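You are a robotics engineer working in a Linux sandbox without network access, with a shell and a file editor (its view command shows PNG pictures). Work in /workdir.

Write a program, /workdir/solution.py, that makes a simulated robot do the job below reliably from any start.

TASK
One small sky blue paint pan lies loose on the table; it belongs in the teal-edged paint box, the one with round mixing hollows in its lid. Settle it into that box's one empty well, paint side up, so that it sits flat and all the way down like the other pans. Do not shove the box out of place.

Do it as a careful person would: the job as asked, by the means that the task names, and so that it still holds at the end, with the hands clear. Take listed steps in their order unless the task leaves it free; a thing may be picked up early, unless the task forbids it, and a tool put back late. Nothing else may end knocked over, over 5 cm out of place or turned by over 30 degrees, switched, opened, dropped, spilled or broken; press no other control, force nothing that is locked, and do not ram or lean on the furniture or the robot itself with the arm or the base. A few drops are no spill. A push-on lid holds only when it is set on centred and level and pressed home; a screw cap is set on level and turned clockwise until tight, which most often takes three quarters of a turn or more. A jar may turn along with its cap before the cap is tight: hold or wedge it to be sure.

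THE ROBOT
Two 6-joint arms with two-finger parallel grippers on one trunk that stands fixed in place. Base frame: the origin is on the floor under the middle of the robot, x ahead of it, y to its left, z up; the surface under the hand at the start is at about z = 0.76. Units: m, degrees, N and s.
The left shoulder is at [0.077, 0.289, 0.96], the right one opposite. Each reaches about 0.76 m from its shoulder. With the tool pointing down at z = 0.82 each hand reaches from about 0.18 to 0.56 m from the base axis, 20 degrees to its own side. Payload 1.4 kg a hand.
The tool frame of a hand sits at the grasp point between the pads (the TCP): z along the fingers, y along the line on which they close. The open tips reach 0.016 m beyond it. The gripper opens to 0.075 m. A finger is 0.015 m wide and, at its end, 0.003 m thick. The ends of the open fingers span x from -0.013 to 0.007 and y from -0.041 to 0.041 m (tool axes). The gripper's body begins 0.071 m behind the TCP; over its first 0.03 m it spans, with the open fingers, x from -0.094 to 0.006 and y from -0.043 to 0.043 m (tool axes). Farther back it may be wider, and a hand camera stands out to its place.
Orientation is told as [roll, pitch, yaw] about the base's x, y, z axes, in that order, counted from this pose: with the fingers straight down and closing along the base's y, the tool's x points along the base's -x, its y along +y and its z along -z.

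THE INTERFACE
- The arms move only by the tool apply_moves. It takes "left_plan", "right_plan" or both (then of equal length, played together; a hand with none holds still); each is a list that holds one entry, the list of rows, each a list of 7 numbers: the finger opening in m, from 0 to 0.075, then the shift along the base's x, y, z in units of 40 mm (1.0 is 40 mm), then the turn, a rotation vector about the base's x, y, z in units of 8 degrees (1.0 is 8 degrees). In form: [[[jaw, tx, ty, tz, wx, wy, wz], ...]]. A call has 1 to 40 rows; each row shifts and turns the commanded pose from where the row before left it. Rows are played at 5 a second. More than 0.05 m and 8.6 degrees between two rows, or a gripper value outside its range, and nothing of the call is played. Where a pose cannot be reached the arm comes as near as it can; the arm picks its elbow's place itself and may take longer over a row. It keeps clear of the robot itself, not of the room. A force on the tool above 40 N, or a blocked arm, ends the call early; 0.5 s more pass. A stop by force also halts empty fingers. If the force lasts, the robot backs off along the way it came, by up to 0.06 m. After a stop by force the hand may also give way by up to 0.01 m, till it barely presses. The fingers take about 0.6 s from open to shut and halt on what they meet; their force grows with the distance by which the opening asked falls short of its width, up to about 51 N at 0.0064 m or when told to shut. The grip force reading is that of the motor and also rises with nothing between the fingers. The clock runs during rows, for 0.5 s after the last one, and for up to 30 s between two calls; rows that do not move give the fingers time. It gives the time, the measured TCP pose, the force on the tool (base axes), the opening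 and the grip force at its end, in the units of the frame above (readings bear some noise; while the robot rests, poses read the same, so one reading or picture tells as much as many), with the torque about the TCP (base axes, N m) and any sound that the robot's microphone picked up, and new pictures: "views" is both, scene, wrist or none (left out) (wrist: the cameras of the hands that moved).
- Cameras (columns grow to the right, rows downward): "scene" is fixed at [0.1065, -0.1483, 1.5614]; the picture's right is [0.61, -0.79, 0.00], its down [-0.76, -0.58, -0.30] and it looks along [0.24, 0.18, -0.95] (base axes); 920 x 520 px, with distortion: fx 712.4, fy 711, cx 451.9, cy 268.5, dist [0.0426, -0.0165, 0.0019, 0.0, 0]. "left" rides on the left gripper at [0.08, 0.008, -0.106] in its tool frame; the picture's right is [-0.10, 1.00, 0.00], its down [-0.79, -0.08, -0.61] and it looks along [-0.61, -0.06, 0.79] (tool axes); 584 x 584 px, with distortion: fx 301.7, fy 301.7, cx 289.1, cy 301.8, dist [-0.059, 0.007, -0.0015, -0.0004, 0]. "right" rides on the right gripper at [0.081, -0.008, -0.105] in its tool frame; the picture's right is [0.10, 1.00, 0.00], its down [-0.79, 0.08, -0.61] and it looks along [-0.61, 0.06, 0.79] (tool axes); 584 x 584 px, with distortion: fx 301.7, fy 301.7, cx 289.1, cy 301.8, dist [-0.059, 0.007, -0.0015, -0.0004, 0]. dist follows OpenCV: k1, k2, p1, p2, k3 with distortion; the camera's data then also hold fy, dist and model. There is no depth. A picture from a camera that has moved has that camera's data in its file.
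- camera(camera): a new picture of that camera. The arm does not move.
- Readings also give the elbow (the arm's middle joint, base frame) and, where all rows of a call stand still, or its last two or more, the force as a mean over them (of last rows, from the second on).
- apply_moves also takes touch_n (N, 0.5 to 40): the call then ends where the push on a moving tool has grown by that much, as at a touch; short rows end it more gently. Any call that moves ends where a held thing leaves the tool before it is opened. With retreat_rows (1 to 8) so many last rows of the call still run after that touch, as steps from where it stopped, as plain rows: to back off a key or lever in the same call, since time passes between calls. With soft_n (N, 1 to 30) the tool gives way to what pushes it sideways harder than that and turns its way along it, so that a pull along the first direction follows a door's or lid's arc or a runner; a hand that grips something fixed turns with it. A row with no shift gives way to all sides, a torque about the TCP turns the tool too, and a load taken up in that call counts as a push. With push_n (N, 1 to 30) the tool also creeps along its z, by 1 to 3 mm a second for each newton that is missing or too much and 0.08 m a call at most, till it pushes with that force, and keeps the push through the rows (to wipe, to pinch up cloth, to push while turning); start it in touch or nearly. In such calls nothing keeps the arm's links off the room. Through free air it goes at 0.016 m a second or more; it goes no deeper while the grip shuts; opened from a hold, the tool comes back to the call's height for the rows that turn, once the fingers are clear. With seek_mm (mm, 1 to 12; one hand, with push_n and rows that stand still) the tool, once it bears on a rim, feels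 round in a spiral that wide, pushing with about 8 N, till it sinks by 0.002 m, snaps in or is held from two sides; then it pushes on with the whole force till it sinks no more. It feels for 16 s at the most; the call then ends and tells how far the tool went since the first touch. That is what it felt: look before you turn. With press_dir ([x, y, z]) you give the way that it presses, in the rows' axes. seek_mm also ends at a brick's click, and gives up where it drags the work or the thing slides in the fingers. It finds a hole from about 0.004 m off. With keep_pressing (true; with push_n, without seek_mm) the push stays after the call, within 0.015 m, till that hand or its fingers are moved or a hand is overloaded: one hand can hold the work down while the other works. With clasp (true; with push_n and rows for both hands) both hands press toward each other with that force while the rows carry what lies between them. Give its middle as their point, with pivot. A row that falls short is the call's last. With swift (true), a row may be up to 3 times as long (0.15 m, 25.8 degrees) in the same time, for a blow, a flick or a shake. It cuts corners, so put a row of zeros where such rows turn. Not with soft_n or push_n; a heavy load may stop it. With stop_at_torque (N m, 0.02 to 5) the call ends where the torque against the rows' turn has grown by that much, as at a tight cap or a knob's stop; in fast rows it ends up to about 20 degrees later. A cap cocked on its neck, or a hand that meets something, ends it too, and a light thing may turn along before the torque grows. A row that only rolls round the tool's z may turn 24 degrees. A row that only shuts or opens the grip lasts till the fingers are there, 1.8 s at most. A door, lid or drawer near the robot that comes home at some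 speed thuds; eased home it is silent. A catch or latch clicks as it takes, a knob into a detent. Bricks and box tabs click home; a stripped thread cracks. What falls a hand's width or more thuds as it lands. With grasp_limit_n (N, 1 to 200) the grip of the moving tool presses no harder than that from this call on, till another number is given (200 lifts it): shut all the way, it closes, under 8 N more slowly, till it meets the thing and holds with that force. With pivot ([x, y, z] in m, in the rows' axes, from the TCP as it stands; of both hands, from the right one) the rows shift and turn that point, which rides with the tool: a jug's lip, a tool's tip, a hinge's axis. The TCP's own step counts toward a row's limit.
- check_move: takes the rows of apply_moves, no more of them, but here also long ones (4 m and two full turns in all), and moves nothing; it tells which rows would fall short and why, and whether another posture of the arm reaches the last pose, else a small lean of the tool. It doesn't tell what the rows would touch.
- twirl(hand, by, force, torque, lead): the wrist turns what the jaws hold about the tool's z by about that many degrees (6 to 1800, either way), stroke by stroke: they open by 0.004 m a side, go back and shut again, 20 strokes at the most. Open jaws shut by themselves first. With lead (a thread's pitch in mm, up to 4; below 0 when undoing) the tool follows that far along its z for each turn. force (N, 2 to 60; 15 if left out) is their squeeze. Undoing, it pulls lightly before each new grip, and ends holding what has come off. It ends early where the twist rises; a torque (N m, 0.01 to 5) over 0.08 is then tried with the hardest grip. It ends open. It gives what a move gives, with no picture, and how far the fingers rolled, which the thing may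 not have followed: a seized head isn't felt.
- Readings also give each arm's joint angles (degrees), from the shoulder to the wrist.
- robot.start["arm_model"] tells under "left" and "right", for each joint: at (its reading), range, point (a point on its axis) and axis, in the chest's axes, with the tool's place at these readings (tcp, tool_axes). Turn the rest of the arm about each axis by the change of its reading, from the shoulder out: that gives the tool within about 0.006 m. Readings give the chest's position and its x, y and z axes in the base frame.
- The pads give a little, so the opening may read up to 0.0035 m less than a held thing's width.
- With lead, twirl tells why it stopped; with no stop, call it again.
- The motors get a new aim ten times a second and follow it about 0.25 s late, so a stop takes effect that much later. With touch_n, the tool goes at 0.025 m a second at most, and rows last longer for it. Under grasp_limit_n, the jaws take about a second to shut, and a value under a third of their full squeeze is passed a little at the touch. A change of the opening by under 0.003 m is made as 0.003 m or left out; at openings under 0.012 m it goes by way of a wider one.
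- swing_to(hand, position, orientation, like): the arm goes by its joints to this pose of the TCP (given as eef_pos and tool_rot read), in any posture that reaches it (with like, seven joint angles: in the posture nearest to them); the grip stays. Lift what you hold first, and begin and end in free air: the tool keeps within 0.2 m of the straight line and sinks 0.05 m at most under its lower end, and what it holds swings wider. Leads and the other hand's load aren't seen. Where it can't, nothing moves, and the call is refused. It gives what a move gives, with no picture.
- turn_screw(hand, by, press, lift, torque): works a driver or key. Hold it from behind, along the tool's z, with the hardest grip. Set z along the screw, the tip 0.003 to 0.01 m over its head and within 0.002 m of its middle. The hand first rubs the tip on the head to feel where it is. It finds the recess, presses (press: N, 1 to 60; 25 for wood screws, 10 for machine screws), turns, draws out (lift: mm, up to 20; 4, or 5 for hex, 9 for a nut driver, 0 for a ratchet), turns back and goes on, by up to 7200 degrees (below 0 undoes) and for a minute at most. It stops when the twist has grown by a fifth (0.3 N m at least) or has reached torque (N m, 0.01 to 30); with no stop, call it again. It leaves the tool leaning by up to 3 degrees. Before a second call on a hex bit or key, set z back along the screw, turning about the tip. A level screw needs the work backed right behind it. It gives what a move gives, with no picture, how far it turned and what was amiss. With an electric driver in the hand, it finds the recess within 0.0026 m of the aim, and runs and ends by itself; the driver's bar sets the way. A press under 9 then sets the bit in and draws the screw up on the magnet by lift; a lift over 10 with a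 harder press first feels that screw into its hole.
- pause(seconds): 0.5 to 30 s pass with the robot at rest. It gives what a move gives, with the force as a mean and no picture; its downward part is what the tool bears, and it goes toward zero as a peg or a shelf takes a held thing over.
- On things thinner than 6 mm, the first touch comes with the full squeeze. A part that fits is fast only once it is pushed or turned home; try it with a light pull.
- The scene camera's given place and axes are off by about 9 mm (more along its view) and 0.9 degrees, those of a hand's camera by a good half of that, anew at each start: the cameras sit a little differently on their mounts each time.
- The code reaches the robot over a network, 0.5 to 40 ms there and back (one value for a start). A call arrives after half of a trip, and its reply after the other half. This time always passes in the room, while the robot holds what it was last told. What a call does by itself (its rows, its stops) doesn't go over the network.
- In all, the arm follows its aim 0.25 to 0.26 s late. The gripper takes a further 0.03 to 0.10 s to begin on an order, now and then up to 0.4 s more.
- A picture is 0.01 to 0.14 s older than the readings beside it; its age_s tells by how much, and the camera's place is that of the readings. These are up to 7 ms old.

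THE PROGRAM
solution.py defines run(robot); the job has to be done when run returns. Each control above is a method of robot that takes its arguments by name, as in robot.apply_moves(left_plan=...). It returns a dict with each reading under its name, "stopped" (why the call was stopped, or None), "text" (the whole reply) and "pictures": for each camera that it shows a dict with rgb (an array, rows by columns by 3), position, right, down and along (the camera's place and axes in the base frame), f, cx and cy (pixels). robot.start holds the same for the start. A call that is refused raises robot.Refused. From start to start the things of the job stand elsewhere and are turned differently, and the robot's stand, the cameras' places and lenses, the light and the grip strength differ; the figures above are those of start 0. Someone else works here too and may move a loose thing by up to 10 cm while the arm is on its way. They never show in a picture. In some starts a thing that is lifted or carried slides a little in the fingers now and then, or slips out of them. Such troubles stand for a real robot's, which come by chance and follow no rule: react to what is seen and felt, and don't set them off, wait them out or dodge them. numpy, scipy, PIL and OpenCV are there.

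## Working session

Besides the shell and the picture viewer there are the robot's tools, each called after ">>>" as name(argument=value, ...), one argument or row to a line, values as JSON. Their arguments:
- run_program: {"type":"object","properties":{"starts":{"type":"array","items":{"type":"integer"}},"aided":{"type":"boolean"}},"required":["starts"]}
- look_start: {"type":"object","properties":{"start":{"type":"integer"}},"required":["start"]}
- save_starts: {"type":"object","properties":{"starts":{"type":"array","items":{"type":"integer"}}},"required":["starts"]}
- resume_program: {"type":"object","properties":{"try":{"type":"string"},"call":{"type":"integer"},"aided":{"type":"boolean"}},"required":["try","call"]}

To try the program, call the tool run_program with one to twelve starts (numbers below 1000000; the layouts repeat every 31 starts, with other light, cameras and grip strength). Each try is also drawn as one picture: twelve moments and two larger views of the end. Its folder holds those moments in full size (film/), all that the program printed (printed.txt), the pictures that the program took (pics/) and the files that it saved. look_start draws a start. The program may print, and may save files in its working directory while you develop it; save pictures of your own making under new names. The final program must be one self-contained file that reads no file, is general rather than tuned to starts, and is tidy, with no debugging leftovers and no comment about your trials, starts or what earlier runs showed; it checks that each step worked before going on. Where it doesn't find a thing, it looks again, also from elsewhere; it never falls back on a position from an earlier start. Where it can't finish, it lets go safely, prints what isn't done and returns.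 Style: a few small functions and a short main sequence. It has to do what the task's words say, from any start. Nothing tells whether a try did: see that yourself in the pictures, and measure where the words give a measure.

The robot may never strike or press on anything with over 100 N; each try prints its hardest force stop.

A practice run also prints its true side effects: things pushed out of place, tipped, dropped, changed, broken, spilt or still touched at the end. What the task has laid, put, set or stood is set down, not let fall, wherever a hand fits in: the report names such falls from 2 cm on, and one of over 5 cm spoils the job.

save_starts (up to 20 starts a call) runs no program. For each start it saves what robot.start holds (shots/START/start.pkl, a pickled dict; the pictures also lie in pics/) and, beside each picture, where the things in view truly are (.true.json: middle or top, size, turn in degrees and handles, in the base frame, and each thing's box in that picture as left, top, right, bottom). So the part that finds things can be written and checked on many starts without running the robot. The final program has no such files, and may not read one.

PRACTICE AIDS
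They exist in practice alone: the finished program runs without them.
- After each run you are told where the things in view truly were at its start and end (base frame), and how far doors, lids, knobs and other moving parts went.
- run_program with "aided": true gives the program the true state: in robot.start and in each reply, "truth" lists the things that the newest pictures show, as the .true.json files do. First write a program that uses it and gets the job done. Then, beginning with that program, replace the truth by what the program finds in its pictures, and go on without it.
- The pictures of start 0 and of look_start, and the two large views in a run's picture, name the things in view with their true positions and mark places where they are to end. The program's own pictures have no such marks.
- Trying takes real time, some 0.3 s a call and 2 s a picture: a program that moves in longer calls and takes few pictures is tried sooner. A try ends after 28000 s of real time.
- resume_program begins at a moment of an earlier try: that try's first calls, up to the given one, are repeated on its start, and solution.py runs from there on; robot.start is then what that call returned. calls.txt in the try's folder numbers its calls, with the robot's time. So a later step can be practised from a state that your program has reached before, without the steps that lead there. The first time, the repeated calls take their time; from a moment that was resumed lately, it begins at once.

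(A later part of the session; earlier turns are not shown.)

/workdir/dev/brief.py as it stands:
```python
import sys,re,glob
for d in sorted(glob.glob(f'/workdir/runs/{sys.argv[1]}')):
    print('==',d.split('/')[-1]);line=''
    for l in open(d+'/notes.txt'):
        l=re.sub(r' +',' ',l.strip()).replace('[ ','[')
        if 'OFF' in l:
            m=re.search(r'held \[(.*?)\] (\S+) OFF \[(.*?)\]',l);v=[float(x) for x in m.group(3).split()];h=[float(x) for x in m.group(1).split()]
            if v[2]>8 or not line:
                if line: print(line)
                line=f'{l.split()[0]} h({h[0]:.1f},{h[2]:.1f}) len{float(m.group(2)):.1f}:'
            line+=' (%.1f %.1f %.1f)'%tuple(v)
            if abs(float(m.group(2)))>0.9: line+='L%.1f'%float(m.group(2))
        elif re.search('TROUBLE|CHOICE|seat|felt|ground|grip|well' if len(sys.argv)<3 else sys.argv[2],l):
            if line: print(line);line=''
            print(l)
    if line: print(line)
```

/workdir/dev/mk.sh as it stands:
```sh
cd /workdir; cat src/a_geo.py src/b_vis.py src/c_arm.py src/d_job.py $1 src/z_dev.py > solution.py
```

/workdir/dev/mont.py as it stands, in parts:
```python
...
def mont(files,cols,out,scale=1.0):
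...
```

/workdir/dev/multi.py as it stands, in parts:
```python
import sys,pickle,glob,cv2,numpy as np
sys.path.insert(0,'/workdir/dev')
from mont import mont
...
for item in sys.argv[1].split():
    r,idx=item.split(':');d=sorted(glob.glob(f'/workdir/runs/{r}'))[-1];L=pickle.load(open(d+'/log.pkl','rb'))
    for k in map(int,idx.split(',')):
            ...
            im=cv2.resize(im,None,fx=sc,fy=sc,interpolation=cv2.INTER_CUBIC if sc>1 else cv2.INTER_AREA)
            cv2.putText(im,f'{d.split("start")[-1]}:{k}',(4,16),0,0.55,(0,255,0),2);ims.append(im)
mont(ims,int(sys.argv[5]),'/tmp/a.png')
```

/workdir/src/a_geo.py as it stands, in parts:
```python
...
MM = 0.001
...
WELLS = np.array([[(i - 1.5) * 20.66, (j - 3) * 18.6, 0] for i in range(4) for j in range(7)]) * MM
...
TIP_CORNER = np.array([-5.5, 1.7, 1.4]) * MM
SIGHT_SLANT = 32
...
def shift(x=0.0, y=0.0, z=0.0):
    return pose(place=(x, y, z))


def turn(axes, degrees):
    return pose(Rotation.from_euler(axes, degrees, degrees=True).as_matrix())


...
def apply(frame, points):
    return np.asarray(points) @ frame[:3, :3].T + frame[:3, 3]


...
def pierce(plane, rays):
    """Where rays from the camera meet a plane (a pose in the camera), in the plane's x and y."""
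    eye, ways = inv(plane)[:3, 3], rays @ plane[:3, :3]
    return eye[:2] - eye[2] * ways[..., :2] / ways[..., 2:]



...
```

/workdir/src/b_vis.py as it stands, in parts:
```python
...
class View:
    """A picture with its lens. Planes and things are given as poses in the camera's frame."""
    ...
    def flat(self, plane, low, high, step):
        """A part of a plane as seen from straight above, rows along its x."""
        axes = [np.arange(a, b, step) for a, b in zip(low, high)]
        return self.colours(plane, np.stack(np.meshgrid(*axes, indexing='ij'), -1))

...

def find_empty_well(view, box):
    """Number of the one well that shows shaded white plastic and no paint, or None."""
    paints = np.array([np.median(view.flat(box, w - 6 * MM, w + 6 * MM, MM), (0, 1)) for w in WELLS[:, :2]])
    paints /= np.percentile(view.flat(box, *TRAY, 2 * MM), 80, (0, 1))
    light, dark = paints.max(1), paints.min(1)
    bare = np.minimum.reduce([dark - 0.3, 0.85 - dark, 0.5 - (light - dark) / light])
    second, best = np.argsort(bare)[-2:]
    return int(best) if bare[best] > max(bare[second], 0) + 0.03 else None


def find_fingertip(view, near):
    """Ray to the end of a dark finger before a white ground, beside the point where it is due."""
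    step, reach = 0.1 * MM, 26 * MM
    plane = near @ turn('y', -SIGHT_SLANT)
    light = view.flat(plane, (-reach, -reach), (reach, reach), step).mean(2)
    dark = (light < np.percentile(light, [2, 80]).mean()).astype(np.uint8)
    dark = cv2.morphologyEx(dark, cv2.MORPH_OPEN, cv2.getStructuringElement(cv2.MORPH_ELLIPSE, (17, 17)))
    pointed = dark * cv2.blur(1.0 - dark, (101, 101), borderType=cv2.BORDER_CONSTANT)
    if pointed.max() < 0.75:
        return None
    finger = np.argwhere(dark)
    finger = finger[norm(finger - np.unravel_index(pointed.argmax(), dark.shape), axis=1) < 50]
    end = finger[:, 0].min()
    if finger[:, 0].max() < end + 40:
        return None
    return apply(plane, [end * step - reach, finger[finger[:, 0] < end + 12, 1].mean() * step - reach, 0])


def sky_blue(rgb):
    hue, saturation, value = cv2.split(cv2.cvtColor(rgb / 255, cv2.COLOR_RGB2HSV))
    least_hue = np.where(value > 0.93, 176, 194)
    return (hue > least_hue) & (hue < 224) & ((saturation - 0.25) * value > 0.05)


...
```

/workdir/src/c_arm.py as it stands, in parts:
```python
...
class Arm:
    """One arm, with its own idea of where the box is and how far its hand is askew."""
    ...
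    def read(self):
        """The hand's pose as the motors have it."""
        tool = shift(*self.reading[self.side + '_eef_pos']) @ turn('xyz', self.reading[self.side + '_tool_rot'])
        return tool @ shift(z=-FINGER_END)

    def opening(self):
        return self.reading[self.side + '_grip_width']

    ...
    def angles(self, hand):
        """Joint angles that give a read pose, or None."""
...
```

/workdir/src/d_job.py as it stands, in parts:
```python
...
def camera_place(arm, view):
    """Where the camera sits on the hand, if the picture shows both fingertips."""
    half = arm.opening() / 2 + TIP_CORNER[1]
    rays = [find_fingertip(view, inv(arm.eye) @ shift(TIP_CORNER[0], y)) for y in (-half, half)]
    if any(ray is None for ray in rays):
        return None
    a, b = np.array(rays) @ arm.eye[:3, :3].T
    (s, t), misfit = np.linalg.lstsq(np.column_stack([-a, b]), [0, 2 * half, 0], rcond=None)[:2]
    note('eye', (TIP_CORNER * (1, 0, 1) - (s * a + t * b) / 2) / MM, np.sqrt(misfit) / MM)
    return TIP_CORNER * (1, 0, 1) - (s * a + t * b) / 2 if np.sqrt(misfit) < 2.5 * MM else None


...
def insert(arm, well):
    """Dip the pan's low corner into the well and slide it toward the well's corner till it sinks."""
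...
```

```bash
cd /workdir && python3 dev/brief.py '013*' 'TROUBLE|eye' | grep -v 'len' | cut -c1-150; cat dev/mont.py
```

```text
== 013_start0
[5] eye [-73.78 -7.60 126.88] [1.10]
[9] eye [-73.88 -7.60 127.06] [0.91]
[59] TROUBLE the pan does not go into the well
[104] TROUBLE the pan does not go into the well
[155] TROUBLE the pan does not go into the well
[207] TROUBLE the pan does not go into the well
== 013_start1
[5] eye [-79.05 -5.74 132.75] [0.21]
[7] eye [-56.52 -14.38 96.54] [4.09]
[9] eye [-78.99 -5.72 132.77] [0.32]
[31] TROUBLE the fingertips could not be made out
[49] eye [-70.97 10.96 120.09] [0.38]
[49] TROUBLE the fingertips could not be made out
[67] TROUBLE the fingertips could not be made out
[81] eye [-68.54 11.00 119.80] [3.63]
[85] eye [-71.00 10.95 120.13] [0.38]
[85] TROUBLE the fingertips could not be made out
== 013_start12
[5] eye [-80.69 -8.82 128.77] [0.10]
[7] eye [-80.62 -8.75 128.55] [0.21]
[56] TROUBLE the pan does not go into the well
[109] TROUBLE the pan does not go into the well
[160] TROUBLE the pan does not go into the well
[212] TROUBLE the pan does not go into the well
== 013_start14
[5] eye [-85.48 -8.60 134.02] [0.55]
[7] eye [-85.08 -8.61 133.35] [0.54]
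[17] TROUBLE the pan is out of reach
[21] TROUBLE the pan is out of reach
[24] TROUBLE the pan is out of reach
[27] TROUBLE the pan is out of reach
== 013_start2
[11] eye [-51.99 -13.22 91.61] [6.87]
== 013_start24
[5] eye [-50.17 -13.35 90.68] [10.01]
[7] eye [-57.91 -13.37 98.26] [3.86]
[9] eye [-74.85 -6.96 124.69] [0.30]
[11] eye [-59.72 -13.36 93.79] [3.54]
[13] eye [-74.88 -6.90 124.54] [0.30]
[27] eye [-87.27 7.61 125.53] [0.21]
[35] TROUBLE the fingertips could not be made out
[46] eye [-87.22 7.61 125.44] [0.21]
[48] eye [-87.40 7.63 125.72] [0.21]
== 013_start3
[5] eye [-83.81 -8.38 129.03] [0.21]
[9] eye [-83.42 -8.26 128.39] [0.21]
[20] eye [-86.57 4.07 133.40] [0.76]
[26] eye [-86.45 4.00 133.11] [0.65]
[89] TROUBLE the pan does not go into the well
== 013_start4
[5] eye [-55.17 -13.97 90.46] [8.87]
[7] eye [-60.97 -13.92 96.88] [5.67]
[9] eye [-78.88 -8.19 121.15] [0.20]
[11] eye [-62.87 -14.11 92.07] [2.64]
[13] eye [-78.20 -8.07 120.04] [0.20]
[33] TROUBLE the right arm was stopped: stopped in row 16 (right hand): the held thing left the tool; the commanded pose is now the measured one
== 013_start5
[5] eye [-46.85 -9.17 86.12] [7.65]
[9] eye [-68.38 -0.77 117.60] [0.28]
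[13] eye [-68.37 -0.75 117.67] [0.37]
[33] eye [-81.34 -5.74 151.93] [18.68]
[35] TROUBLE the fingertips could not be made out
[54] TROUBLE the fingertips could not be made out
[73] TROUBLE the fingertips could not be made out
[92] TROUBLE the fingertips could not be made out
== 013_start9
[5] eye [-79.83 -9.35 116.51] [0.19]
[7] eye [-57.53 -14.14 94.11] [13.25]
[9] eye [-80.04 -9.25 116.83] [0.19]
[20] eye [-82.16 7.49 127.62] [0.00]
[22] eye [-81.87 7.38 127.14] [0.00]
[26] TROUBLE the pan is not where it was seen
import sys,cv2,numpy as np
def mont(files,cols,out,scale=1.0):
    ims=[cv2.imread(f) if isinstance(f,str) else f for f in files]
    ims=[cv2.resize(i,None,fx=scale,fy=scale,interpolation=cv2.INTER_AREA if scale<1 else cv2.INTER_CUBIC) for i in ims]
    h=max(i.shape[0] for i in ims);w=max(i.shape[1] for i in ims)
    rows=(len(ims)+cols-1)//cols
    M=np.zeros((rows*h,cols*w,3),np.uint8)
    for k,i in enumerate(ims):
        M[k//cols*h:k//cols*h+i.shape[0],k%cols*w:k%cols*w+i.shape[1]]=i
    cv2.imwrite(out,M)
if __name__=='__main__':
    mont(sys.argv[4:],int(sys.argv[2]),sys.argv[1],float(sys.argv[3]))
```

```bash
cd /workdir && cat > dev/f1.py <<'EOF'
import sys,pickle,glob,cv2,numpy as np
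sys.path.insert(0,'/workdir/dev')
from mont import mont
G={}
exec(open('/workdir/src/a_geo.py').read()+open('/workdir/src/b_vis.py').read(),G); globals().update({k:v for k,v in G.items() if not k.startswith('__')})
ims=[]
for item in sys.argv[1].split():
    r,idx=item.split(':');d=sorted(glob.glob(f'/workdir/runs/{r}'))[-1];L=pickle.load(open(d+'/log.pkl','rb'))
    for k in map(int,idx.split(',')):
        e=L[k]
        for c,p in e['pictures'].items():
            v=View(p);half=e[c+'_grip_width']/2+TIP_CORNER[1]
            for y in (-half,half):
                near=inv(e['eye'])@shift(TIP_CORNER[0],y)
                plane=near@turn('y',-SIGHT_SLANT)
                f=v.flat(plane,(-.026,-.026),(.026,.026),.1*MM)
                im=f[...,::-1].astype(np.uint8).copy()
                ray=find_fingertip(v,near)
                if ray is not None:
                    q=(pierce(plane,ray)+.026)/(.1*MM); cv2.circle(im,(int(q[1]),int(q[0])),6,(0,0,255),-1)
                im=cv2.resize(im,None,fx=.4,fy=.4,interpolation=cv2.INTER_AREA)
                cv2.putText(im,f'{d.split("start")[-1]}:{k}',(4,16),0,0.5,(0,255,0),1);ims.append(im)
mont(ims,8,'/tmp/a.png')
EOF
python3 dev/f1.py "013*t2:5,7,9,11 013*t24:5,7,9,11 013*t1:23,25,27,29 013*t5:27,29,31,33"
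```

```text
(no output)
```

View /tmp/a.png

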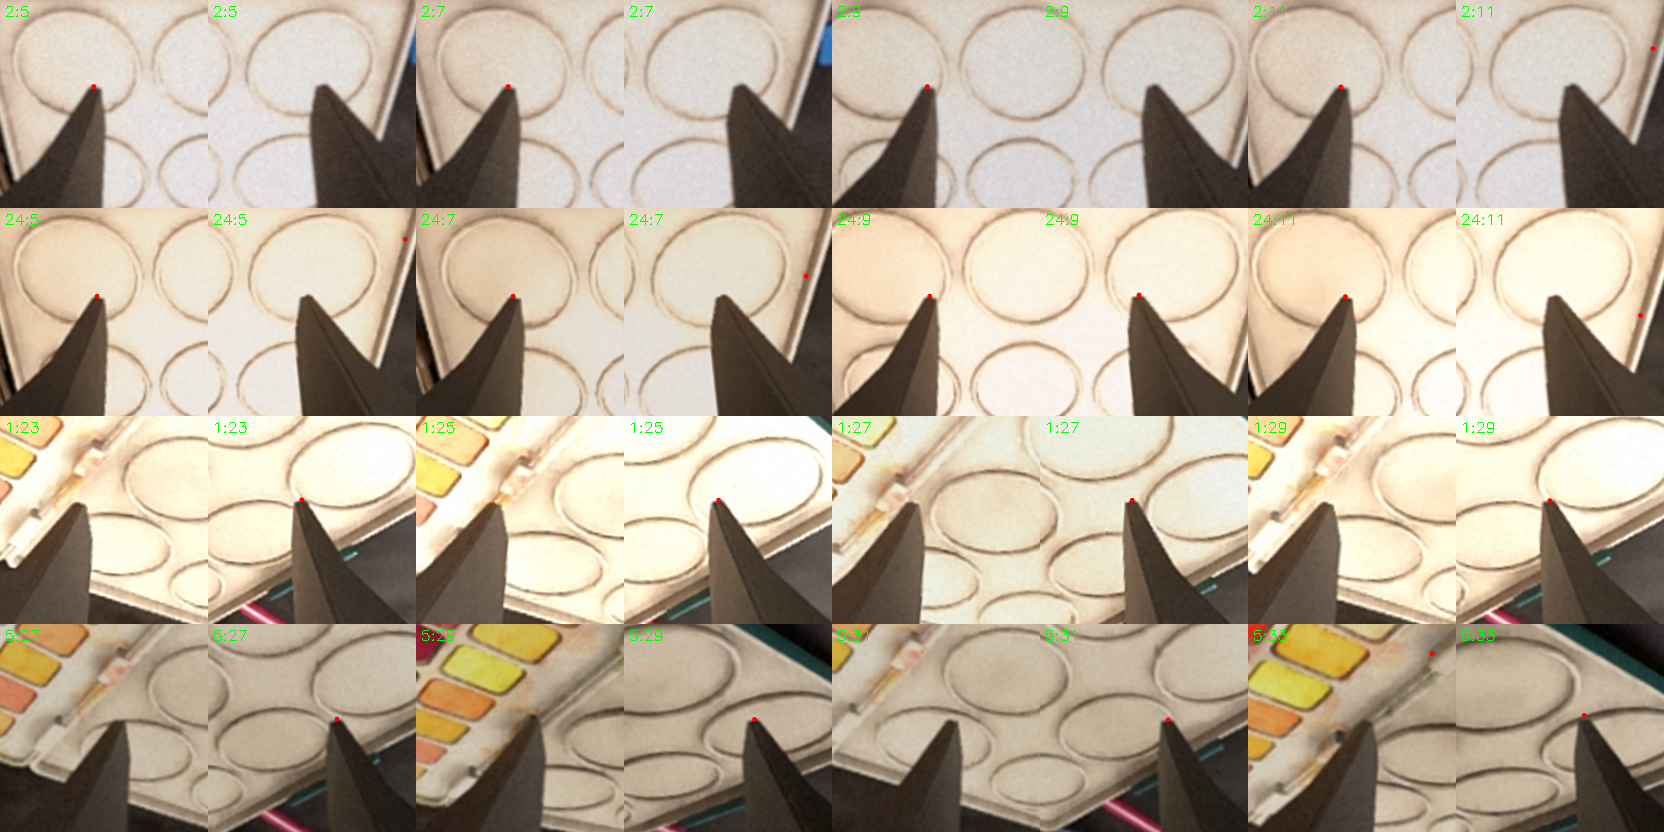

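```bash
cd /workdir && python3 - <<'EOF'
s=open('src/b_vis.py').read()
a=s.index('def find_fingertip');b=s.index('def sky_blue')
s=s[:a]+'''def find_fingertip(view, near, outward):
    """Ray to the end of a dark finger before a white ground, beside the point where it is due."""
    step, reach = 0.1 * MM, 26 * MM
    plane = near @ turn('y', -SIGHT_SLANT)
    light = view.flat(plane, (-reach, -reach), (reach, reach), step).mean(2)
    x, y = np.mgrid[-40:71, -60:61]
    wedge = (x > 0) & (outward * y < 8 + 0.62 * x) & (outward * y > -8 - 0.2 * x)
    misfit = cv2.matchTemplate(np.float32(light < np.percentile(light, [2, 80]).mean()), np.float32(wedge),
                               cv2.TM_SQDIFF)
    i, j = np.unravel_index(misfit.argmin(), misfit.shape)
    light = light[i:i + len(x), j:j + x.shape[1]]
    dark = np.uint8(light < (np.median(light[wedge]) + np.median(light[~wedge])) / 2)
    dark = cv2.morphologyEx(dark, cv2.MORPH_OPEN, cv2.getStructuringElement(cv2.MORPH_ELLIPSE, (17, 17)))
    finger = np.argwhere(dark * (np.hypot(x, y) < 30)) + (i, j)
    note('   tip misfit', misfit.min() / wedge.size)
    if misfit.min() > 0.1 * wedge.size or not len(finger):
        return None
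    end = finger[:, 0].min()
    return apply(plane, [end * step - reach, finger[finger[:, 0] < end + 12, 1].mean() * step - reach, 0])


'''+s[b:]
open('src/b_vis.py','w').write(s)
s=open('src/d_job.py').read()
s=s.replace("rays = [find_fingertip(view, inv(arm.eye) @ shift(TIP_CORNER[0], y)) for y in (-half, half)]","rays = [find_fingertip(view, inv(arm.eye) @ shift(TIP_CORNER[0], side * half), side) for side in (-1, 1)]")
open('src/d_job.py','w').write(s)
EOF
cat > dev/f2.py <<'EOF'
import sys,pickle,glob,cv2,numpy as np
np.set_printoptions(precision=1,suppress=True,linewidth=200)
N=[]
def note(*a): N.append(a)
exec(open('/workdir/src/a_geo.py').read()+open('/workdir/src/b_vis.py').read()+open('/workdir/src/c_arm.py').read()+open('/workdir/src/d_job.py').read())
class A: pass
for d in sorted(glob.glob(f'/workdir/runs/{sys.argv[1]}')):
    L=pickle.load(open(d+'/log.pkl','rb'));print(d);seen={}
    for k,e in enumerate(L):
        if 'eye' not in e: continue
        for c,p in e['pictures'].items():
            if not 0.043<e[c+'_grip_width']<0.072: continue
            e0=seen.setdefault(c,[e['eye'],0])
            if norm(e0[0]-e['eye'])>1e-6 or e0[1]>4: continue
            e0[1]+=1
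            a=A();a.eye=e['eye'];a.opening=lambda:e[c+'_grip_width'];N.clear()
            r=camera_place(a,View(p))
            print('  ',k,c[0],'%.0f'%(a.opening()/MM),None if r is None else r/MM,*['%.3f'%n[1] if 'tip' in n[0] else n[2] for n in N])
EOF
python3 dev/f2.py '013*'
```

```text
/workdir/runs/013_start0
   5 r 60 [-73.8  -7.6 127. ] 0.020 0.048 [1.]
   7 r 70 [-73.9  -7.6 127.1] 0.027 0.052 [1.1]
   9 r 50 [-73.9  -7.6 127.1] 0.015 0.041 [0.9]
/workdir/runs/013_start1
   5 r 60 [-79.   -5.7 132.8] 0.020 0.038 [0.3]
   7 r 70 [-79.   -5.7 133. ] 0.031 0.043 [0.2]
   9 r 50 [-79.   -5.7 132.8] 0.016 0.033 [0.3]
   23 l 60 [-71.1  10.8 120.5] 0.063 0.029 [0.7]
   25 l 70 [-71.2  10.9 120.7] 0.056 0.031 [0.3]
   27 l 50 [-71.1  10.9 120.3] 0.072 0.045 [0.5]
   29 l 64 [-71.2  10.9 120.6] 0.080 0.039 [0.5]
   31 l 45 [-71.3  10.9 120.7] 0.055 0.032 [0.4]
/workdir/runs/013_start12
   5 r 60 [-80.7  -8.8 128.9] 0.018 0.046 [0.2]
   7 r 70 [-80.6  -8.8 128.6] 0.021 0.047 [0.1]
/workdir/runs/013_start14
   5 r 60 [-85.4  -8.6 133.9] 0.029 0.039 [0.7]
   7 r 70 [-85.1  -8.6 133.5] 0.033 0.045 [0.7]
/workdir/runs/013_start2
   5 r 60 [-69.1  -7.8 115.9] 0.027 0.057 [0.5]
   7 r 70 [-69.1  -7.8 115.9] 0.034 0.066 [0.5]
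   9 r 50 [-68.9  -7.9 115.6] 0.023 0.048 [0.5]
   11 r 64 [-69.   -7.8 115.7] 0.030 0.056 [0.6]
   13 r 45 [-69.2  -7.9 116. ] 0.025 0.044 [0.6]
/workdir/runs/013_start24
   5 r 60 [-74.6  -6.9 124.3] 0.025 0.045 [0.4]
   7 r 70 [-74.7  -6.9 124.6] 0.033 0.052 [0.4]
   9 r 50 [-74.9  -6.9 124.8] 0.022 0.039 [0.3]
   11 r 64 [-75.   -6.9 124.8] 0.028 0.049 [0.4]
   13 r 45 [-74.8  -6.9 124.5] 0.026 0.037 [0.4]
   27 l 60 [-87.3   7.6 125.6] 0.032 0.019 [0.2]
   29 l 70 [-87.4   7.6 125.7] 0.038 0.044 [0.2]
   31 l 50 [-87.5   7.6 125.9] 0.067 0.024 [0.3]
   33 l 64 [-87.4   7.6 125.9] 0.033 0.018 [0.3]
   35 l 45 [-87.1   7.6 125.3] 0.072 0.039 [0.2]
/workdir/runs/013_start3
   5 r 60 [-83.7  -8.4 129.1] 0.022 0.032 [0.2]
   7 r 70 [-83.7  -8.3 128.7] 0.036 0.048 [0.2]
   9 r 50 [-83.4  -8.3 128.4] 0.030 0.032 [0.2]
   20 l 60 [-86.6   4.1 133.5] 0.046 0.022 [0.6]
   22 l 70 [-86.3   4.  133. ] 0.035 0.030 [0.8]
   24 l 50 [-86.4   4.  133.1] 0.062 0.017 [0.5]
   26 l 64 [-86.4   4.  133.1] 0.035 0.019 [0.6]
/workdir/runs/013_start4
   5 r 60 [-78.6  -8.3 120.7] 0.026 0.043 [0.7]
   7 r 70 [-78.6  -8.2 120.6] 0.032 0.053 [0.5]
   9 r 50 [-78.9  -8.2 121.2] 0.024 0.040 [0.3]
   11 r 64 [-78.5  -8.3 120.6] 0.036 0.051 [0.6]
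   13 r 45 [-78.3  -8.1 120.1] 0.022 0.035 [0.2]
/workdir/runs/013_start5
   5 r 60 [-68.4  -0.8 117.8] 0.044 0.044 [0.3]
   7 r 70 [-68.4  -0.8 117.8] 0.056 0.052 [0.5]
   9 r 50 [-68.4  -0.8 117.8] 0.032 0.038 [0.4]
   11 r 64 [-68.5  -0.8 117.9] 0.048 0.048 [0.4]
   13 r 45 [-68.4  -0.7 117.7] 0.028 0.036 [0.4]
   27 l 60 [-75.3   3.2 121.4] 0.048 0.037 [0.2]
   29 l 70 None 0.104 0.080
   31 l 50 [-75.1   3.3 121. ] 0.077 0.039 [0.1]
   33 l 64 None 0.152 0.098
   35 l 45 [-74.8   3.4 120.6] 0.029 0.034 [0.1]
/workdir/runs/013_start9
   5 r 60 [-80.   -9.3 116.8] 0.033 0.042 [0.2]
   7 r 70 [-79.7  -9.2 116.3] 0.050 0.048 [0.2]
   9 r 50 [-80.1  -9.2 117. ] 0.020 0.039 [0.2]
   20 l 60 [-82.2   7.5 127.7] 0.042 0.021 [0.]
   22 l 70 [-82.    7.3 127.3] 0.058 0.027 [0.]
```

```bash
cd /workdir && cat > dev/w0.py <<'EOF'
import sys,pickle,glob,cv2,numpy as np
sys.path.insert(0,'/workdir/dev')
from mont import mont
np.set_printoptions(precision=2,suppress=True,linewidth=200)
def note(*a): pass
exec(open('/workdir/src/a_geo.py').read()+open('/workdir/src/b_vis.py').read())
def samples(pat='01[1-9]*'):
    for d in sorted(glob.glob(f'/workdir/runs/{pat}')):
        ks=[int(l[1:l.index(']')]) for l in open(d+'/notes.txt') if '] well' in l]
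        if not ks: continue
        L=pickle.load(open(d+'/log.pkl','rb'))
        for k in ks:
            e=L[k]
            if e.get('box') is None: continue
            for c,p in e['pictures'].items(): yield d.split('/')[-1].replace('_start',':')+f':{k}',View(p),e['box']
if __name__=='__main__':
    ims=[]
    for n,v,b in samples(sys.argv[1]):
        im=v.flat(b,(-.045,-.07),(.045,.07),.3*MM)[...,::-1].astype(np.uint8).copy()
        cv2.putText(im,n,(4,12),0,0.45,(0,128,0),1);ims.append(im)
    mont(ims[int(sys.argv[2])::int(sys.argv[3])],4,'/tmp/a.png')
EOF
python3 dev/w0.py '01[23]*' 1 2
```

```text
(no output)
```

View /tmp/a.png

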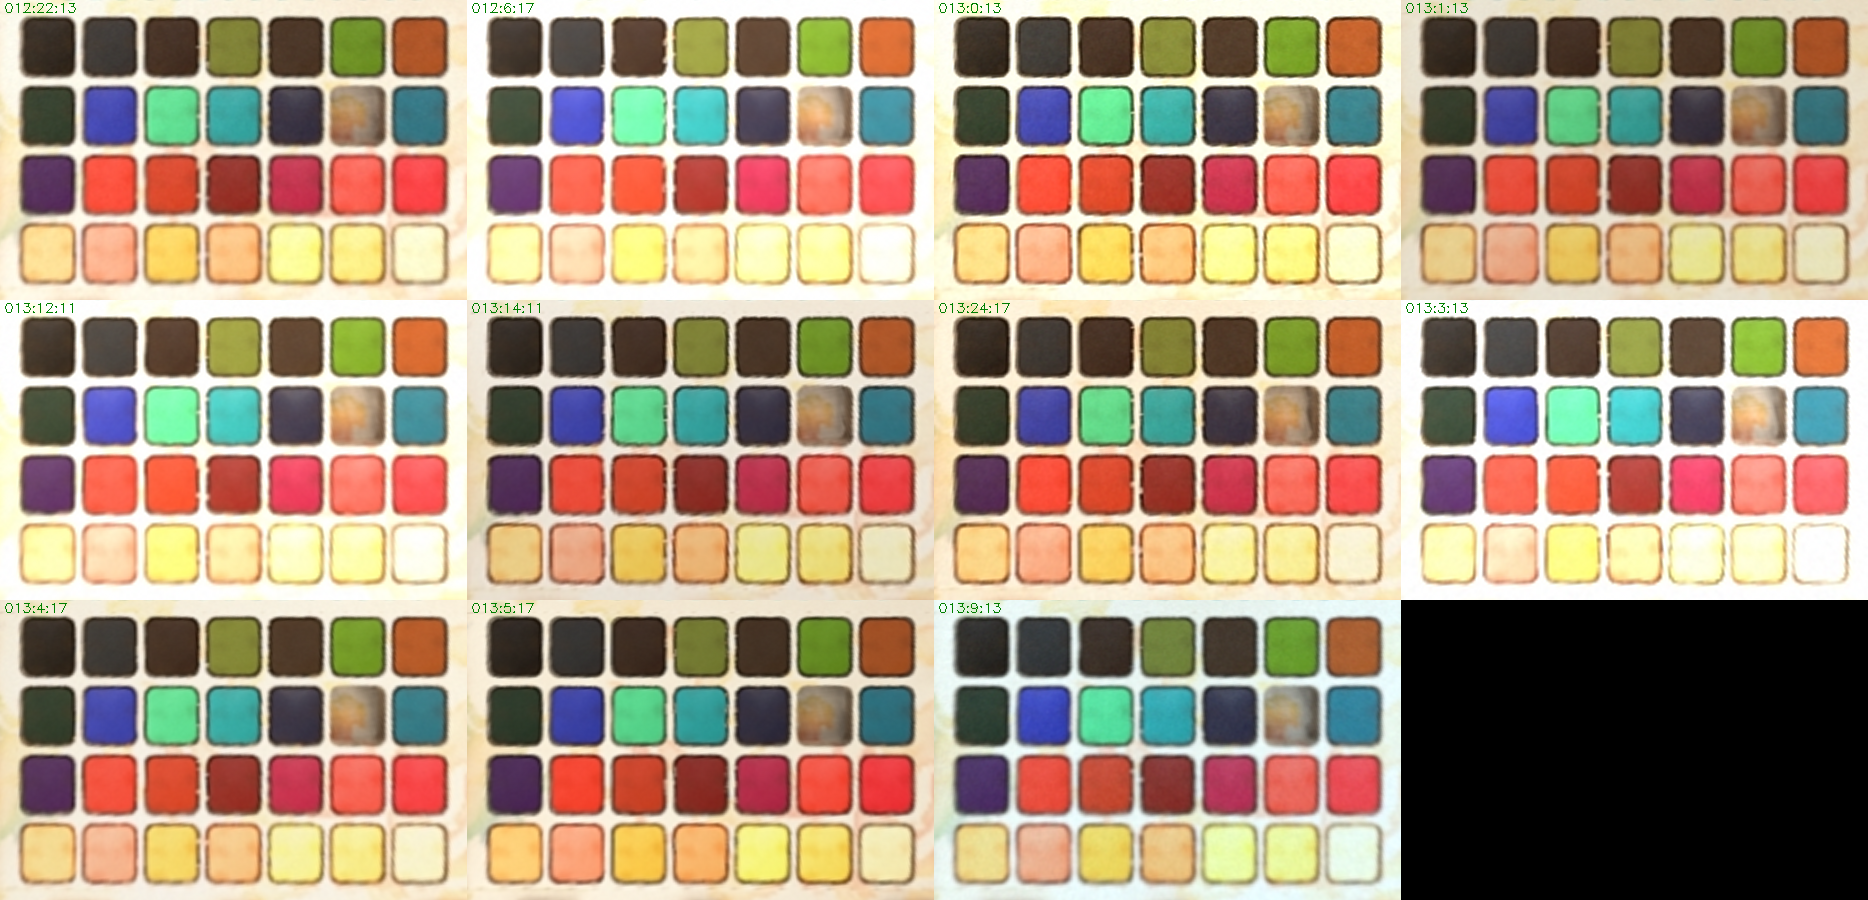

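```bash
cd /workdir && python3 - <<'EOF'
s=open('src/b_vis.py').read()
a=s.index('def find_empty_well');b=s.index('def find_fingertip')
s=s[:a]+'''def find_empty_well(view):
    """Number of the one well that shows a shaded floor instead of even paint, or None."""
    spreads = [view.flat(view.box, well - 6 * MM, well + 6 * MM, 0.5 * MM).std((0, 1)).mean() for well in WELLS[:, :2]]
    second, best = np.argsort(spreads)[-2:]
    note('spreads', best, spreads[best], second, spreads[second])
    return int(best) if spreads[best] > 1.3 * spreads[second] else None


'''+s[b:]
open('src/b_vis.py','w').write(s)
EOF
cat > dev/w1.py <<'EOF'
import w0
from w0 import *
w0.note=lambda *a: print(*['%.1f'%x if isinstance(x,np.floating) else x for x in a],end=' ')
for n,v,b in samples():
    v.box=b; print(n,end=' '); print(find_empty_well(v))
EOF
cd dev && python3 w1.py
```

```text
011:22:9 spreads 12 16.4 11 5.7 12
011:22:11 spreads 12 16.3 11 5.9 12
011:6:13 spreads 12 14.2 19 5.7 12
011:6:15 spreads 12 17.5 11 6.1 12
012:22:11 spreads 12 15.9 11 5.8 12
012:22:13 spreads 12 14.6 11 5.9 12
012:6:15 spreads 12 16.0 19 5.8 12
012:6:17 spreads 12 18.8 11 6.6 12
013:0:11 spreads 12 16.3 22 6.1 12
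013:0:13 spreads 12 17.2 22 6.1 12
013:1:11 spreads 12 14.9 11 5.9 12
013:1:13 spreads 12 15.0 11 6.6 12
013:12:9 spreads 12 16.6 11 7.5 12
013:12:11 spreads 12 18.6 11 7.5 12
013:14:9 spreads 12 14.1 11 5.2 12
013:14:11 spreads 12 14.2 11 5.5 12
013:24:15 spreads 12 16.4 11 5.8 12
013:24:17 spreads 12 19.7 11 6.0 12
013:3:11 spreads 12 17.3 8 6.6 12
013:3:13 spreads 12 21.1 11 7.0 12
013:4:15 spreads 12 14.8 11 5.7 12
013:4:17 spreads 12 16.5 11 5.7 12
013:5:15 spreads 12 15.0 26 5.9 12
013:5:17 spreads 12 14.2 26 6.1 12
013:9:11 spreads 12 15.2 8 5.7 12
013:9:13 spreads 12 17.8 22 6.2 12
```

```bash
cd /workdir && python3 dev/brief.py '013*' 'TROUBLE.*well|seat|felt|ground' | cut -c1-260 | head -70
```

```text
== 013_start0
[23] ground error -2.61
[31] h(-2.1,3.4) len-0.6: (-3.3 0.9 8.5) (1.5 2.1 4.9) (-0.4 0.6 4.5) (0.6 1.0 -0.3) (0.6 1.0 -0.3) (0.3 -0.2 -2.5) (1.8 -0.7 0.9) (1.9 -0.4 -1.1) (0.2 -0.3 -3.2) (1.9 0.0 0.1) (1.1 -0.3 -1.3) (0.1 0.1 -1.7) (-0.0 0.0 0.3) (0.3 -0.1 -3.9) (1.3 1.6 0.4)
[59] TROUBLE the pan does not go into the well
[78] ground error -0.86
[84] h(-0.1,4.2) len-0.7: (-4.6 6.8 11.0) (0.3 1.7 5.9) (1.9 2.2 0.6) (2.2 2.2 0.0) (0.6 1.2 -0.1) (-0.1 -0.4 -1.4) (-0.0 -0.2 -3.3) (1.4 -0.9 0.3) (1.6 -0.6 1.1) (-0.5 -1.2 -0.1) (-0.8 -0.5 -0.1)
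[104] TROUBLE the pan does not go into the well
[124] ground error -0.76
[131] h(0.6,3.5) len-0.6: (-4.0 6.8 10.0) (1.6 1.8 4.7) (-0.1 0.9 5.1) (2.8 2.7 -0.3) (2.8 2.6 -0.2) (0.2 1.1 -0.4) (0.0 -0.4 -1.7) (2.3 -0.5 0.9) (2.0 -0.2 -0.7) (-0.0 -0.4 -1.8) (1.3 0.7 -0.3) (1.4 0.8 -0.2) (0.0 0.0 -0.3)
[155] TROUBLE the pan does not go into the well
[174] ground error -0.64
[179] h(0.5,3.1) len-0.5: (-6.7 7.0 9.8) (1.1 2.1 4.8) (-0.1 1.4 4.8) (2.9 2.7 -1.1) (0.9 1.4 -1.2) (0.5 1.1 -1.1) (0.4 0.6 -1.0) (0.5 -0.4 -2.4) (2.7 -0.4 -0.3) (2.0 -0.4 -1.5) (1.3 1.0 -1.3) (0.7 0.0 -4.0) (1.0 0.0 -0.5) (0.7 -0.3 -3.7) (1.2 0.6 -1.1)
[207] TROUBLE the pan does not go into the well
== 013_start1
== 013_start12
[21] ground error -2.42
[28] h(-2.2,3.8) len-0.8: (-8.5 7.8 7.9) (0.5 2.5 5.1)L-1.0 (1.6 1.8 3.8)L-1.0 (0.8 0.7 4.1)L-1.1 (1.4 1.1 1.5)L-1.0 (1.9 1.0 0.0) (1.8 0.9 0.0) (-0.2 0.1 -1.3) (-0.1 -0.3 -2.2) (0.5 -0.9 -0.1) (0.8 -0.6 0.7)L-1.0 (0.5 -0.1 -2.3)L-0.9 (1.2 -0.6 0.3) (0.8 0.0 -
[56] TROUBLE the pan does not go into the well
[75] ground error 0.12
[83] h(-0.0,2.2) len-1.0: (-3.8 5.8 12.3)L-1.0 (2.6 2.5 5.6)L-1.0 (0.7 1.4 4.1)L-1.0 (1.3 1.8 0.0)L-0.9 (1.2 1.8 -0.0)L-0.9 (-0.2 0.8 -0.2)L-0.9 (-0.0 -0.5 -1.2)L-0.9 (0.0 -0.4 -2.1)L-0.9 (0.2 -1.4 0.4) (1.3 -0.2 -0.6) (-0.1 -0.3 -1.5) (1.1 0.4 -0.3) (0.2 0.7 
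[109] TROUBLE the pan does not go into the well
[128] ground error -0.51
[134] h(-0.2,5.0) len-0.9: (-5.3 5.3 12.9) (0.2 1.0 4.3) (2.1 1.3 -0.3) (1.8 0.9 -0.4) (0.0 -0.4 -1.6) (3.5 -1.2 -0.3) (2.6 -1.0 0.8)L-0.9 (0.5 -0.3 -1.1) (0.6 0.4 -2.6) (1.8 -0.7 0.6) (0.6 0.5 -2.9) (0.3 -0.5 -0.6) (0.6 0.1 -2.8) (1.5 -1.0 1.0)
[160] TROUBLE the pan does not go into the well
[179] ground error -0.56
[184] h(-0.9,3.3) len-0.9: (-3.5 5.7 12.7)L-0.9 (0.8 2.0 4.8)L-0.9 (2.0 2.2 -0.2) (1.4 1.0 -0.3)L-0.9 (0.1 -0.3 -3.2) (1.7 -1.2 -0.3) (1.7 -0.8 0.4)L-1.0 (0.5 -0.3 -2.4)L-1.0 (0.1 -0.2 0.6)L-1.0 (0.6 0.8 -4.0) (1.8 0.3 -0.7)L-1.0 (-0.6 0.5 -4.1)L-1.0 (-0.1 -0.
[212] TROUBLE the pan does not go into the well
== 013_start14
== 013_start2
== 013_start24
[55] ground error -0.07
[83] ground error -0.82
[89] h(-1.3,4.0) len-0.7: (-4.3 2.0 10.3) (0.5 1.6 3.4) (0.8 0.9 -0.6) (0.6 0.9 -0.7) (0.2 0.4 -3.1) (-0.0 -0.1 -1.8)
[104] seat [-0.05 -0.05 0.00] 90.00
[109] felt [0.98 1.45 -1.05]
== 013_start3
[34] ground error -1.80
[60] ground error -2.63
[67] h(0.5,3.9) len-0.7: (-2.4 3.5 14.3) (1.1 0.6 5.2) (1.7 2.2 -0.8) (0.4 1.0 -0.6) (0.3 0.8 -0.8) (0.4 -0.4 -1.9) (1.6 1.7 -0.7) (0.3 0.5 -0.8) (0.5 -0.5 -2.0) (1.4 1.4 -0.3) (0.4 0.6 -0.8) (0.4 0.6 -0.8)
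[89] TROUBLE the pan does not go into the well
[108] ground error -1.65
[115] h(0.8,2.3) len-0.6: (-1.4 4.5 14.2) (1.8 1.8 6.9) (0.2 0.6 4.7) (1.7 2.0 -1.3) (0.7 0.8 -1.3) (0.7 0.4 -1.3) (0.7 0.1 -2.0) (0.6 0.8 -1.5) (0.7 0.2 -1.8) (0.6 -0.1 -3.4)
[138] seat [-0.05 0.30 0.00] 90.00
[143] felt [0.18 0.98 -0.98]
== 013_start4
[26] ground error -1.54
[45] ground error -3.10
[50] h(1.0,3.8) len-0.8: (-1.4 4.8 11.2) (1.1 2.0 4.8) (2.6 2.1 -0.5) (2.1 2.2 -0.5) (0.1 0.9 -0.7) (0.2 0.5 -0.7) (0.2 -0.5 -1.9) (1.1 -0.6 -1.5) (0.3 -0.4 -3.1) (0.3 -0.1 -1.8)
[73] seat [-0.40 -0.05 0.00] 90.00
[78] felt [0.33 -0.46 -0.73]
== 013_start5
== 013_start9
[41] ground error -1.92
[63] ground error -1.16
[68] h(2.4,4.6) len-0.6: (-0.7 3.5 11.4) (-1.0 0.5 3.4) (1.1 1.6 4.5) (1.5 2.0 -0.6) (0.7 1.3 -0.6) (0.5 0.9 -0.7) (-0.7 -0.3 -2.7) (1.2 0.5 0.6) (1.0 0.6 0.6) (0.7 -0.1 -0.0) (-0.2 -0.2 -3.0) (0.3 0.1 -2.9)
[95] seat [-0.40 0.30 0.00] 90.00
[100] felt [1.53 1.09 -1.21]
```

```bash
cd /workdir && python3 - <<'EOF'
import json,glob,numpy as np
for s in range(31):
    t=json.load(open(sorted(glob.glob(f'shots/{s}/**/*scene*.true.json',recursive=True))[0]))
    t=t if isinstance(t,list) else t.get('things',t)
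    if s==0:
        for o in t: print({k:o[k] for k in o if k in('name','centre','top','size','yaw')})
    p=[o for o in t if o['name']=='used sky blue paint pan']
    w=[o for o in t if 'well' in o['name'] or 'teal' in o['name']]
    print(s,[(o['centre'][:2],o['yaw']) for o in p],[(o.get('centre')or o.get('top'))[:2] for o in w][:1])
EOF
```

```text
{'name': 'used sky blue paint pan', 'centre': [0.366, -0.015, 0.764], 'size': [0.015, 0.017, 0.008], 'yaw': -172.0}
{'name': 'sky blue well of the used paint box', 'top': [0.346, -0.099, 0.771], 'size': [0.017, 0.018], 'yaw': -90.0}
{'name': 'used sepia paint pan', 'centre': [0.325, -0.155, 0.775], 'size': [0.015, 0.017, 0.008], 'yaw': -90.0}
{'name': 'used slate paint pan', 'centre': [0.325, -0.173, 0.775], 'size': [0.015, 0.017, 0.008], 'yaw': -90.0}
{'name': 'used olive paint pan', 'centre': [0.325, -0.136, 0.775], 'size': [0.015, 0.017, 0.008], 'yaw': -90.0}
{'name': 'used black paint pan', 'centre': [0.325, -0.192, 0.775], 'size': [0.015, 0.017, 0.008], 'yaw': -90.0}
{'name': 'used mint green paint pan', 'centre': [0.346, -0.155, 0.775], 'size': [0.015, 0.017, 0.008], 'yaw': -90.0}
{'name': 'used cobalt paint pan', 'centre': [0.346, -0.173, 0.775], 'size': [0.015, 0.017, 0.008], 'yaw': -90.0}
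{'name': 'used umber paint pan', 'centre': [0.325, -0.118, 0.775], 'size': [0.015, 0.017, 0.008], 'yaw': -90.0}
{'name': 'used turquoise paint pan', 'centre': [0.346, -0.136, 0.775], 'size': [0.015, 0.017, 0.008], 'yaw': -90.0}
{'name': 'used deep green paint pan', 'centre': [0.346, -0.192, 0.775], 'size': [0.015, 0.017, 0.008], 'yaw': -90.0}
{'name': 'used indigo paint pan', 'centre': [0.346, -0.118, 0.775], 'size': [0.015, 0.017, 0.008], 'yaw': -90.0}
{'name': 'used brick red paint pan', 'centre': [0.366, -0.155, 0.775], 'size': [0.015, 0.017, 0.008], 'yaw': -90.0}
{'name': 'used scarlet paint pan', 'centre': [0.366, -0.173, 0.775], 'size': [0.015, 0.017, 0.008], 'yaw': -90.0}
{'name': 'used sap green paint pan', 'centre': [0.325, -0.099, 0.775], 'size': [0.015, 0.017, 0.008], 'yaw': -90.0}
{'name': 'used crimson paint pan', 'centre': [0.366, -0.136, 0.775], 'size': [0.015, 0.017, 0.008], 'yaw': -90.0}
0 [([0.366, -0.015], -172.0)] [[0.346, -0.099]]
1 [([0.422, 0.191], -37.0)] [[0.296, -0.099]]
2 [([0.436, -0.034], 9.0)] [[0.346, -0.099]]
3 [([0.432, 0.098], 92.0)] [[0.296, -0.049]]
4 [([0.434, -0.035], -3.0)] [[0.296, -0.149]]
5 [([0.449, 0.148], 106.0)] [[0.296, -0.149]]
6 [([0.292, -0.024], 60.0)] [[0.296, -0.149]]
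7 [([0.329, 0.124], 8.0)] [[0.296, -0.149]]
8 [([0.418, -0.008], 164.0)] [[0.296, -0.099]]
9 [([0.476, 0.165], -29.0)] [[0.296, -0.049]]
10 [([0.308, 0.062], 11.0)] [[0.296, -0.049]]
11 [([0.339, 0.156], 177.0)] [[0.296, -0.049]]
12 [([0.264, -0.065], -31.0)] [[0.296, -0.149]]
13 [([0.335, 0.198], -93.0)] [[0.296, -0.099]]
14 [([0.503, -0.014], 78.0)] [[0.346, -0.149]]
15 [([0.254, -0.034], 148.0)] [[0.296, -0.149]]
16 [([0.408, 0.198], 61.0)] [[0.346, -0.049]]
17 [([0.352, 0.033], 169.0)] [[0.296, -0.099]]
18 [([0.476, 0.145], -38.0)] [[0.296, -0.049]]
19 [([0.244, 0.153], -109.0)] [[0.296, -0.049]]
20 [([0.35, -0.022], -157.0)] [[0.296, -0.099]]
21 [([0.403, -0.011], -32.0)] [[0.296, -0.099]]
22 [([0.334, 0.033], 94.0)] [[0.296, -0.099]]
23 [([0.473, 0.064], -49.0)] [[0.296, -0.099]]
24 [([0.231, 0.191], 102.0)] [[0.296, -0.049]]
25 [([0.479, 0.116], -10.0)] [[0.296, -0.099]]
26 [([0.321, 0.212], -10.0)] [[0.296, -0.049]]
27 [([0.346, 0.126], 76.0)] [[0.296, -0.099]]
28 [([0.281, 0.085], -28.0)] [[0.296, -0.099]]
29 [([0.411, 0.15], -136.0)] [[0.296, -0.099]]
30 [([0.393, 0.194], 180.0)] [[0.296, -0.149]]
```

```bash
cd /workdir && sed -i 's/spreads\[best\] > 1.3 \* spreads\[second\]/spreads[best] > 1.5 * spreads[second]/' src/b_vis.py && cat > dev/r1.py <<'EOF'
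import sys,pickle,glob,cv2,numpy as np
np.set_printoptions(precision=1,suppress=True,linewidth=200)
def note(*a): pass
exec(open('/workdir/src/a_geo.py').read()+open('/workdir/src/b_vis.py').read()+open('/workdir/src/c_arm.py').read()+open('/workdir/src/d_job.py').read())
class R: start=pickle.load(open('/workdir/shots/14/start.pkl','rb'))
arms=[Arm(R,s) for s in ('right','left')]
if __name__=='__main__':
  print(np.degrees(arms[0].limits).T, np.degrees(arms[0].zero)); print(arms[0].pivots*1000)
  for arm in arms:
    for yaw in (-57,-32,-12,8,28,58,78):
        for lean in (15,25,30,35):
            h=shift(.597,-.042,.76)@turn('yz',(-lean,yaw));a=arm.angles(h)
            if a is not None: print(arm.side,yaw,lean,np.degrees(a))
EOF
python3 dev/r1.py
```

```text
[[-148.  -88.    2.  -88.    2. -118.]
 [ 173.  118.  175.   88.  178.  118.]] [10.1  5.  98.  76.8 89.7 10.1]
[[  60.  -300.1  919. ]
 [  79.7 -296.6  959.9]
 [ 102.1 -292.6 1222.9]
 [ 350.4 -248.3 1226.3]
 [ 389.6 -241.4 1152.5]
 [ 350.8 -248.1 1117. ]]
right -12 30 [ 29.   74.4  34.7  47.5 109.2  37. ]
right -12 35 [ 30.1  67.7  49.8  35.1 112.6  36.5]
right 8 25 [26.8 78.4 25.7 52.1 97.9 17.2]
right 8 30 [27.4 67.7 48.7 35.  99.6 17. ]
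right 8 35 [ 27.9  62.2  61.6  22.9 101.3  16.6]
right 28 25 [25.5 75.7 31.4 48.  89.  -2.2]
right 28 30 [25.4 66.2 51.8 32.  88.8 -2.2]
right 28 35 [25.4 60.9 64.5 19.7 88.5 -2.1]
right 58 30 [ 22.7  71.7  40.3  42.8  73.3 -31.5]
right 58 35 [ 21.8  65.6  54.2  30.7  70.3 -30.9]
right 78 35 [ 20.1  78.5  27.2  53.9  61.  -52.5]
left -32 35 [32.5 75.2 36.  33.8 90.3  0.4]
left -12 35 [ 34.9  80.4  24.9  41.7 102.9  19. ]
```

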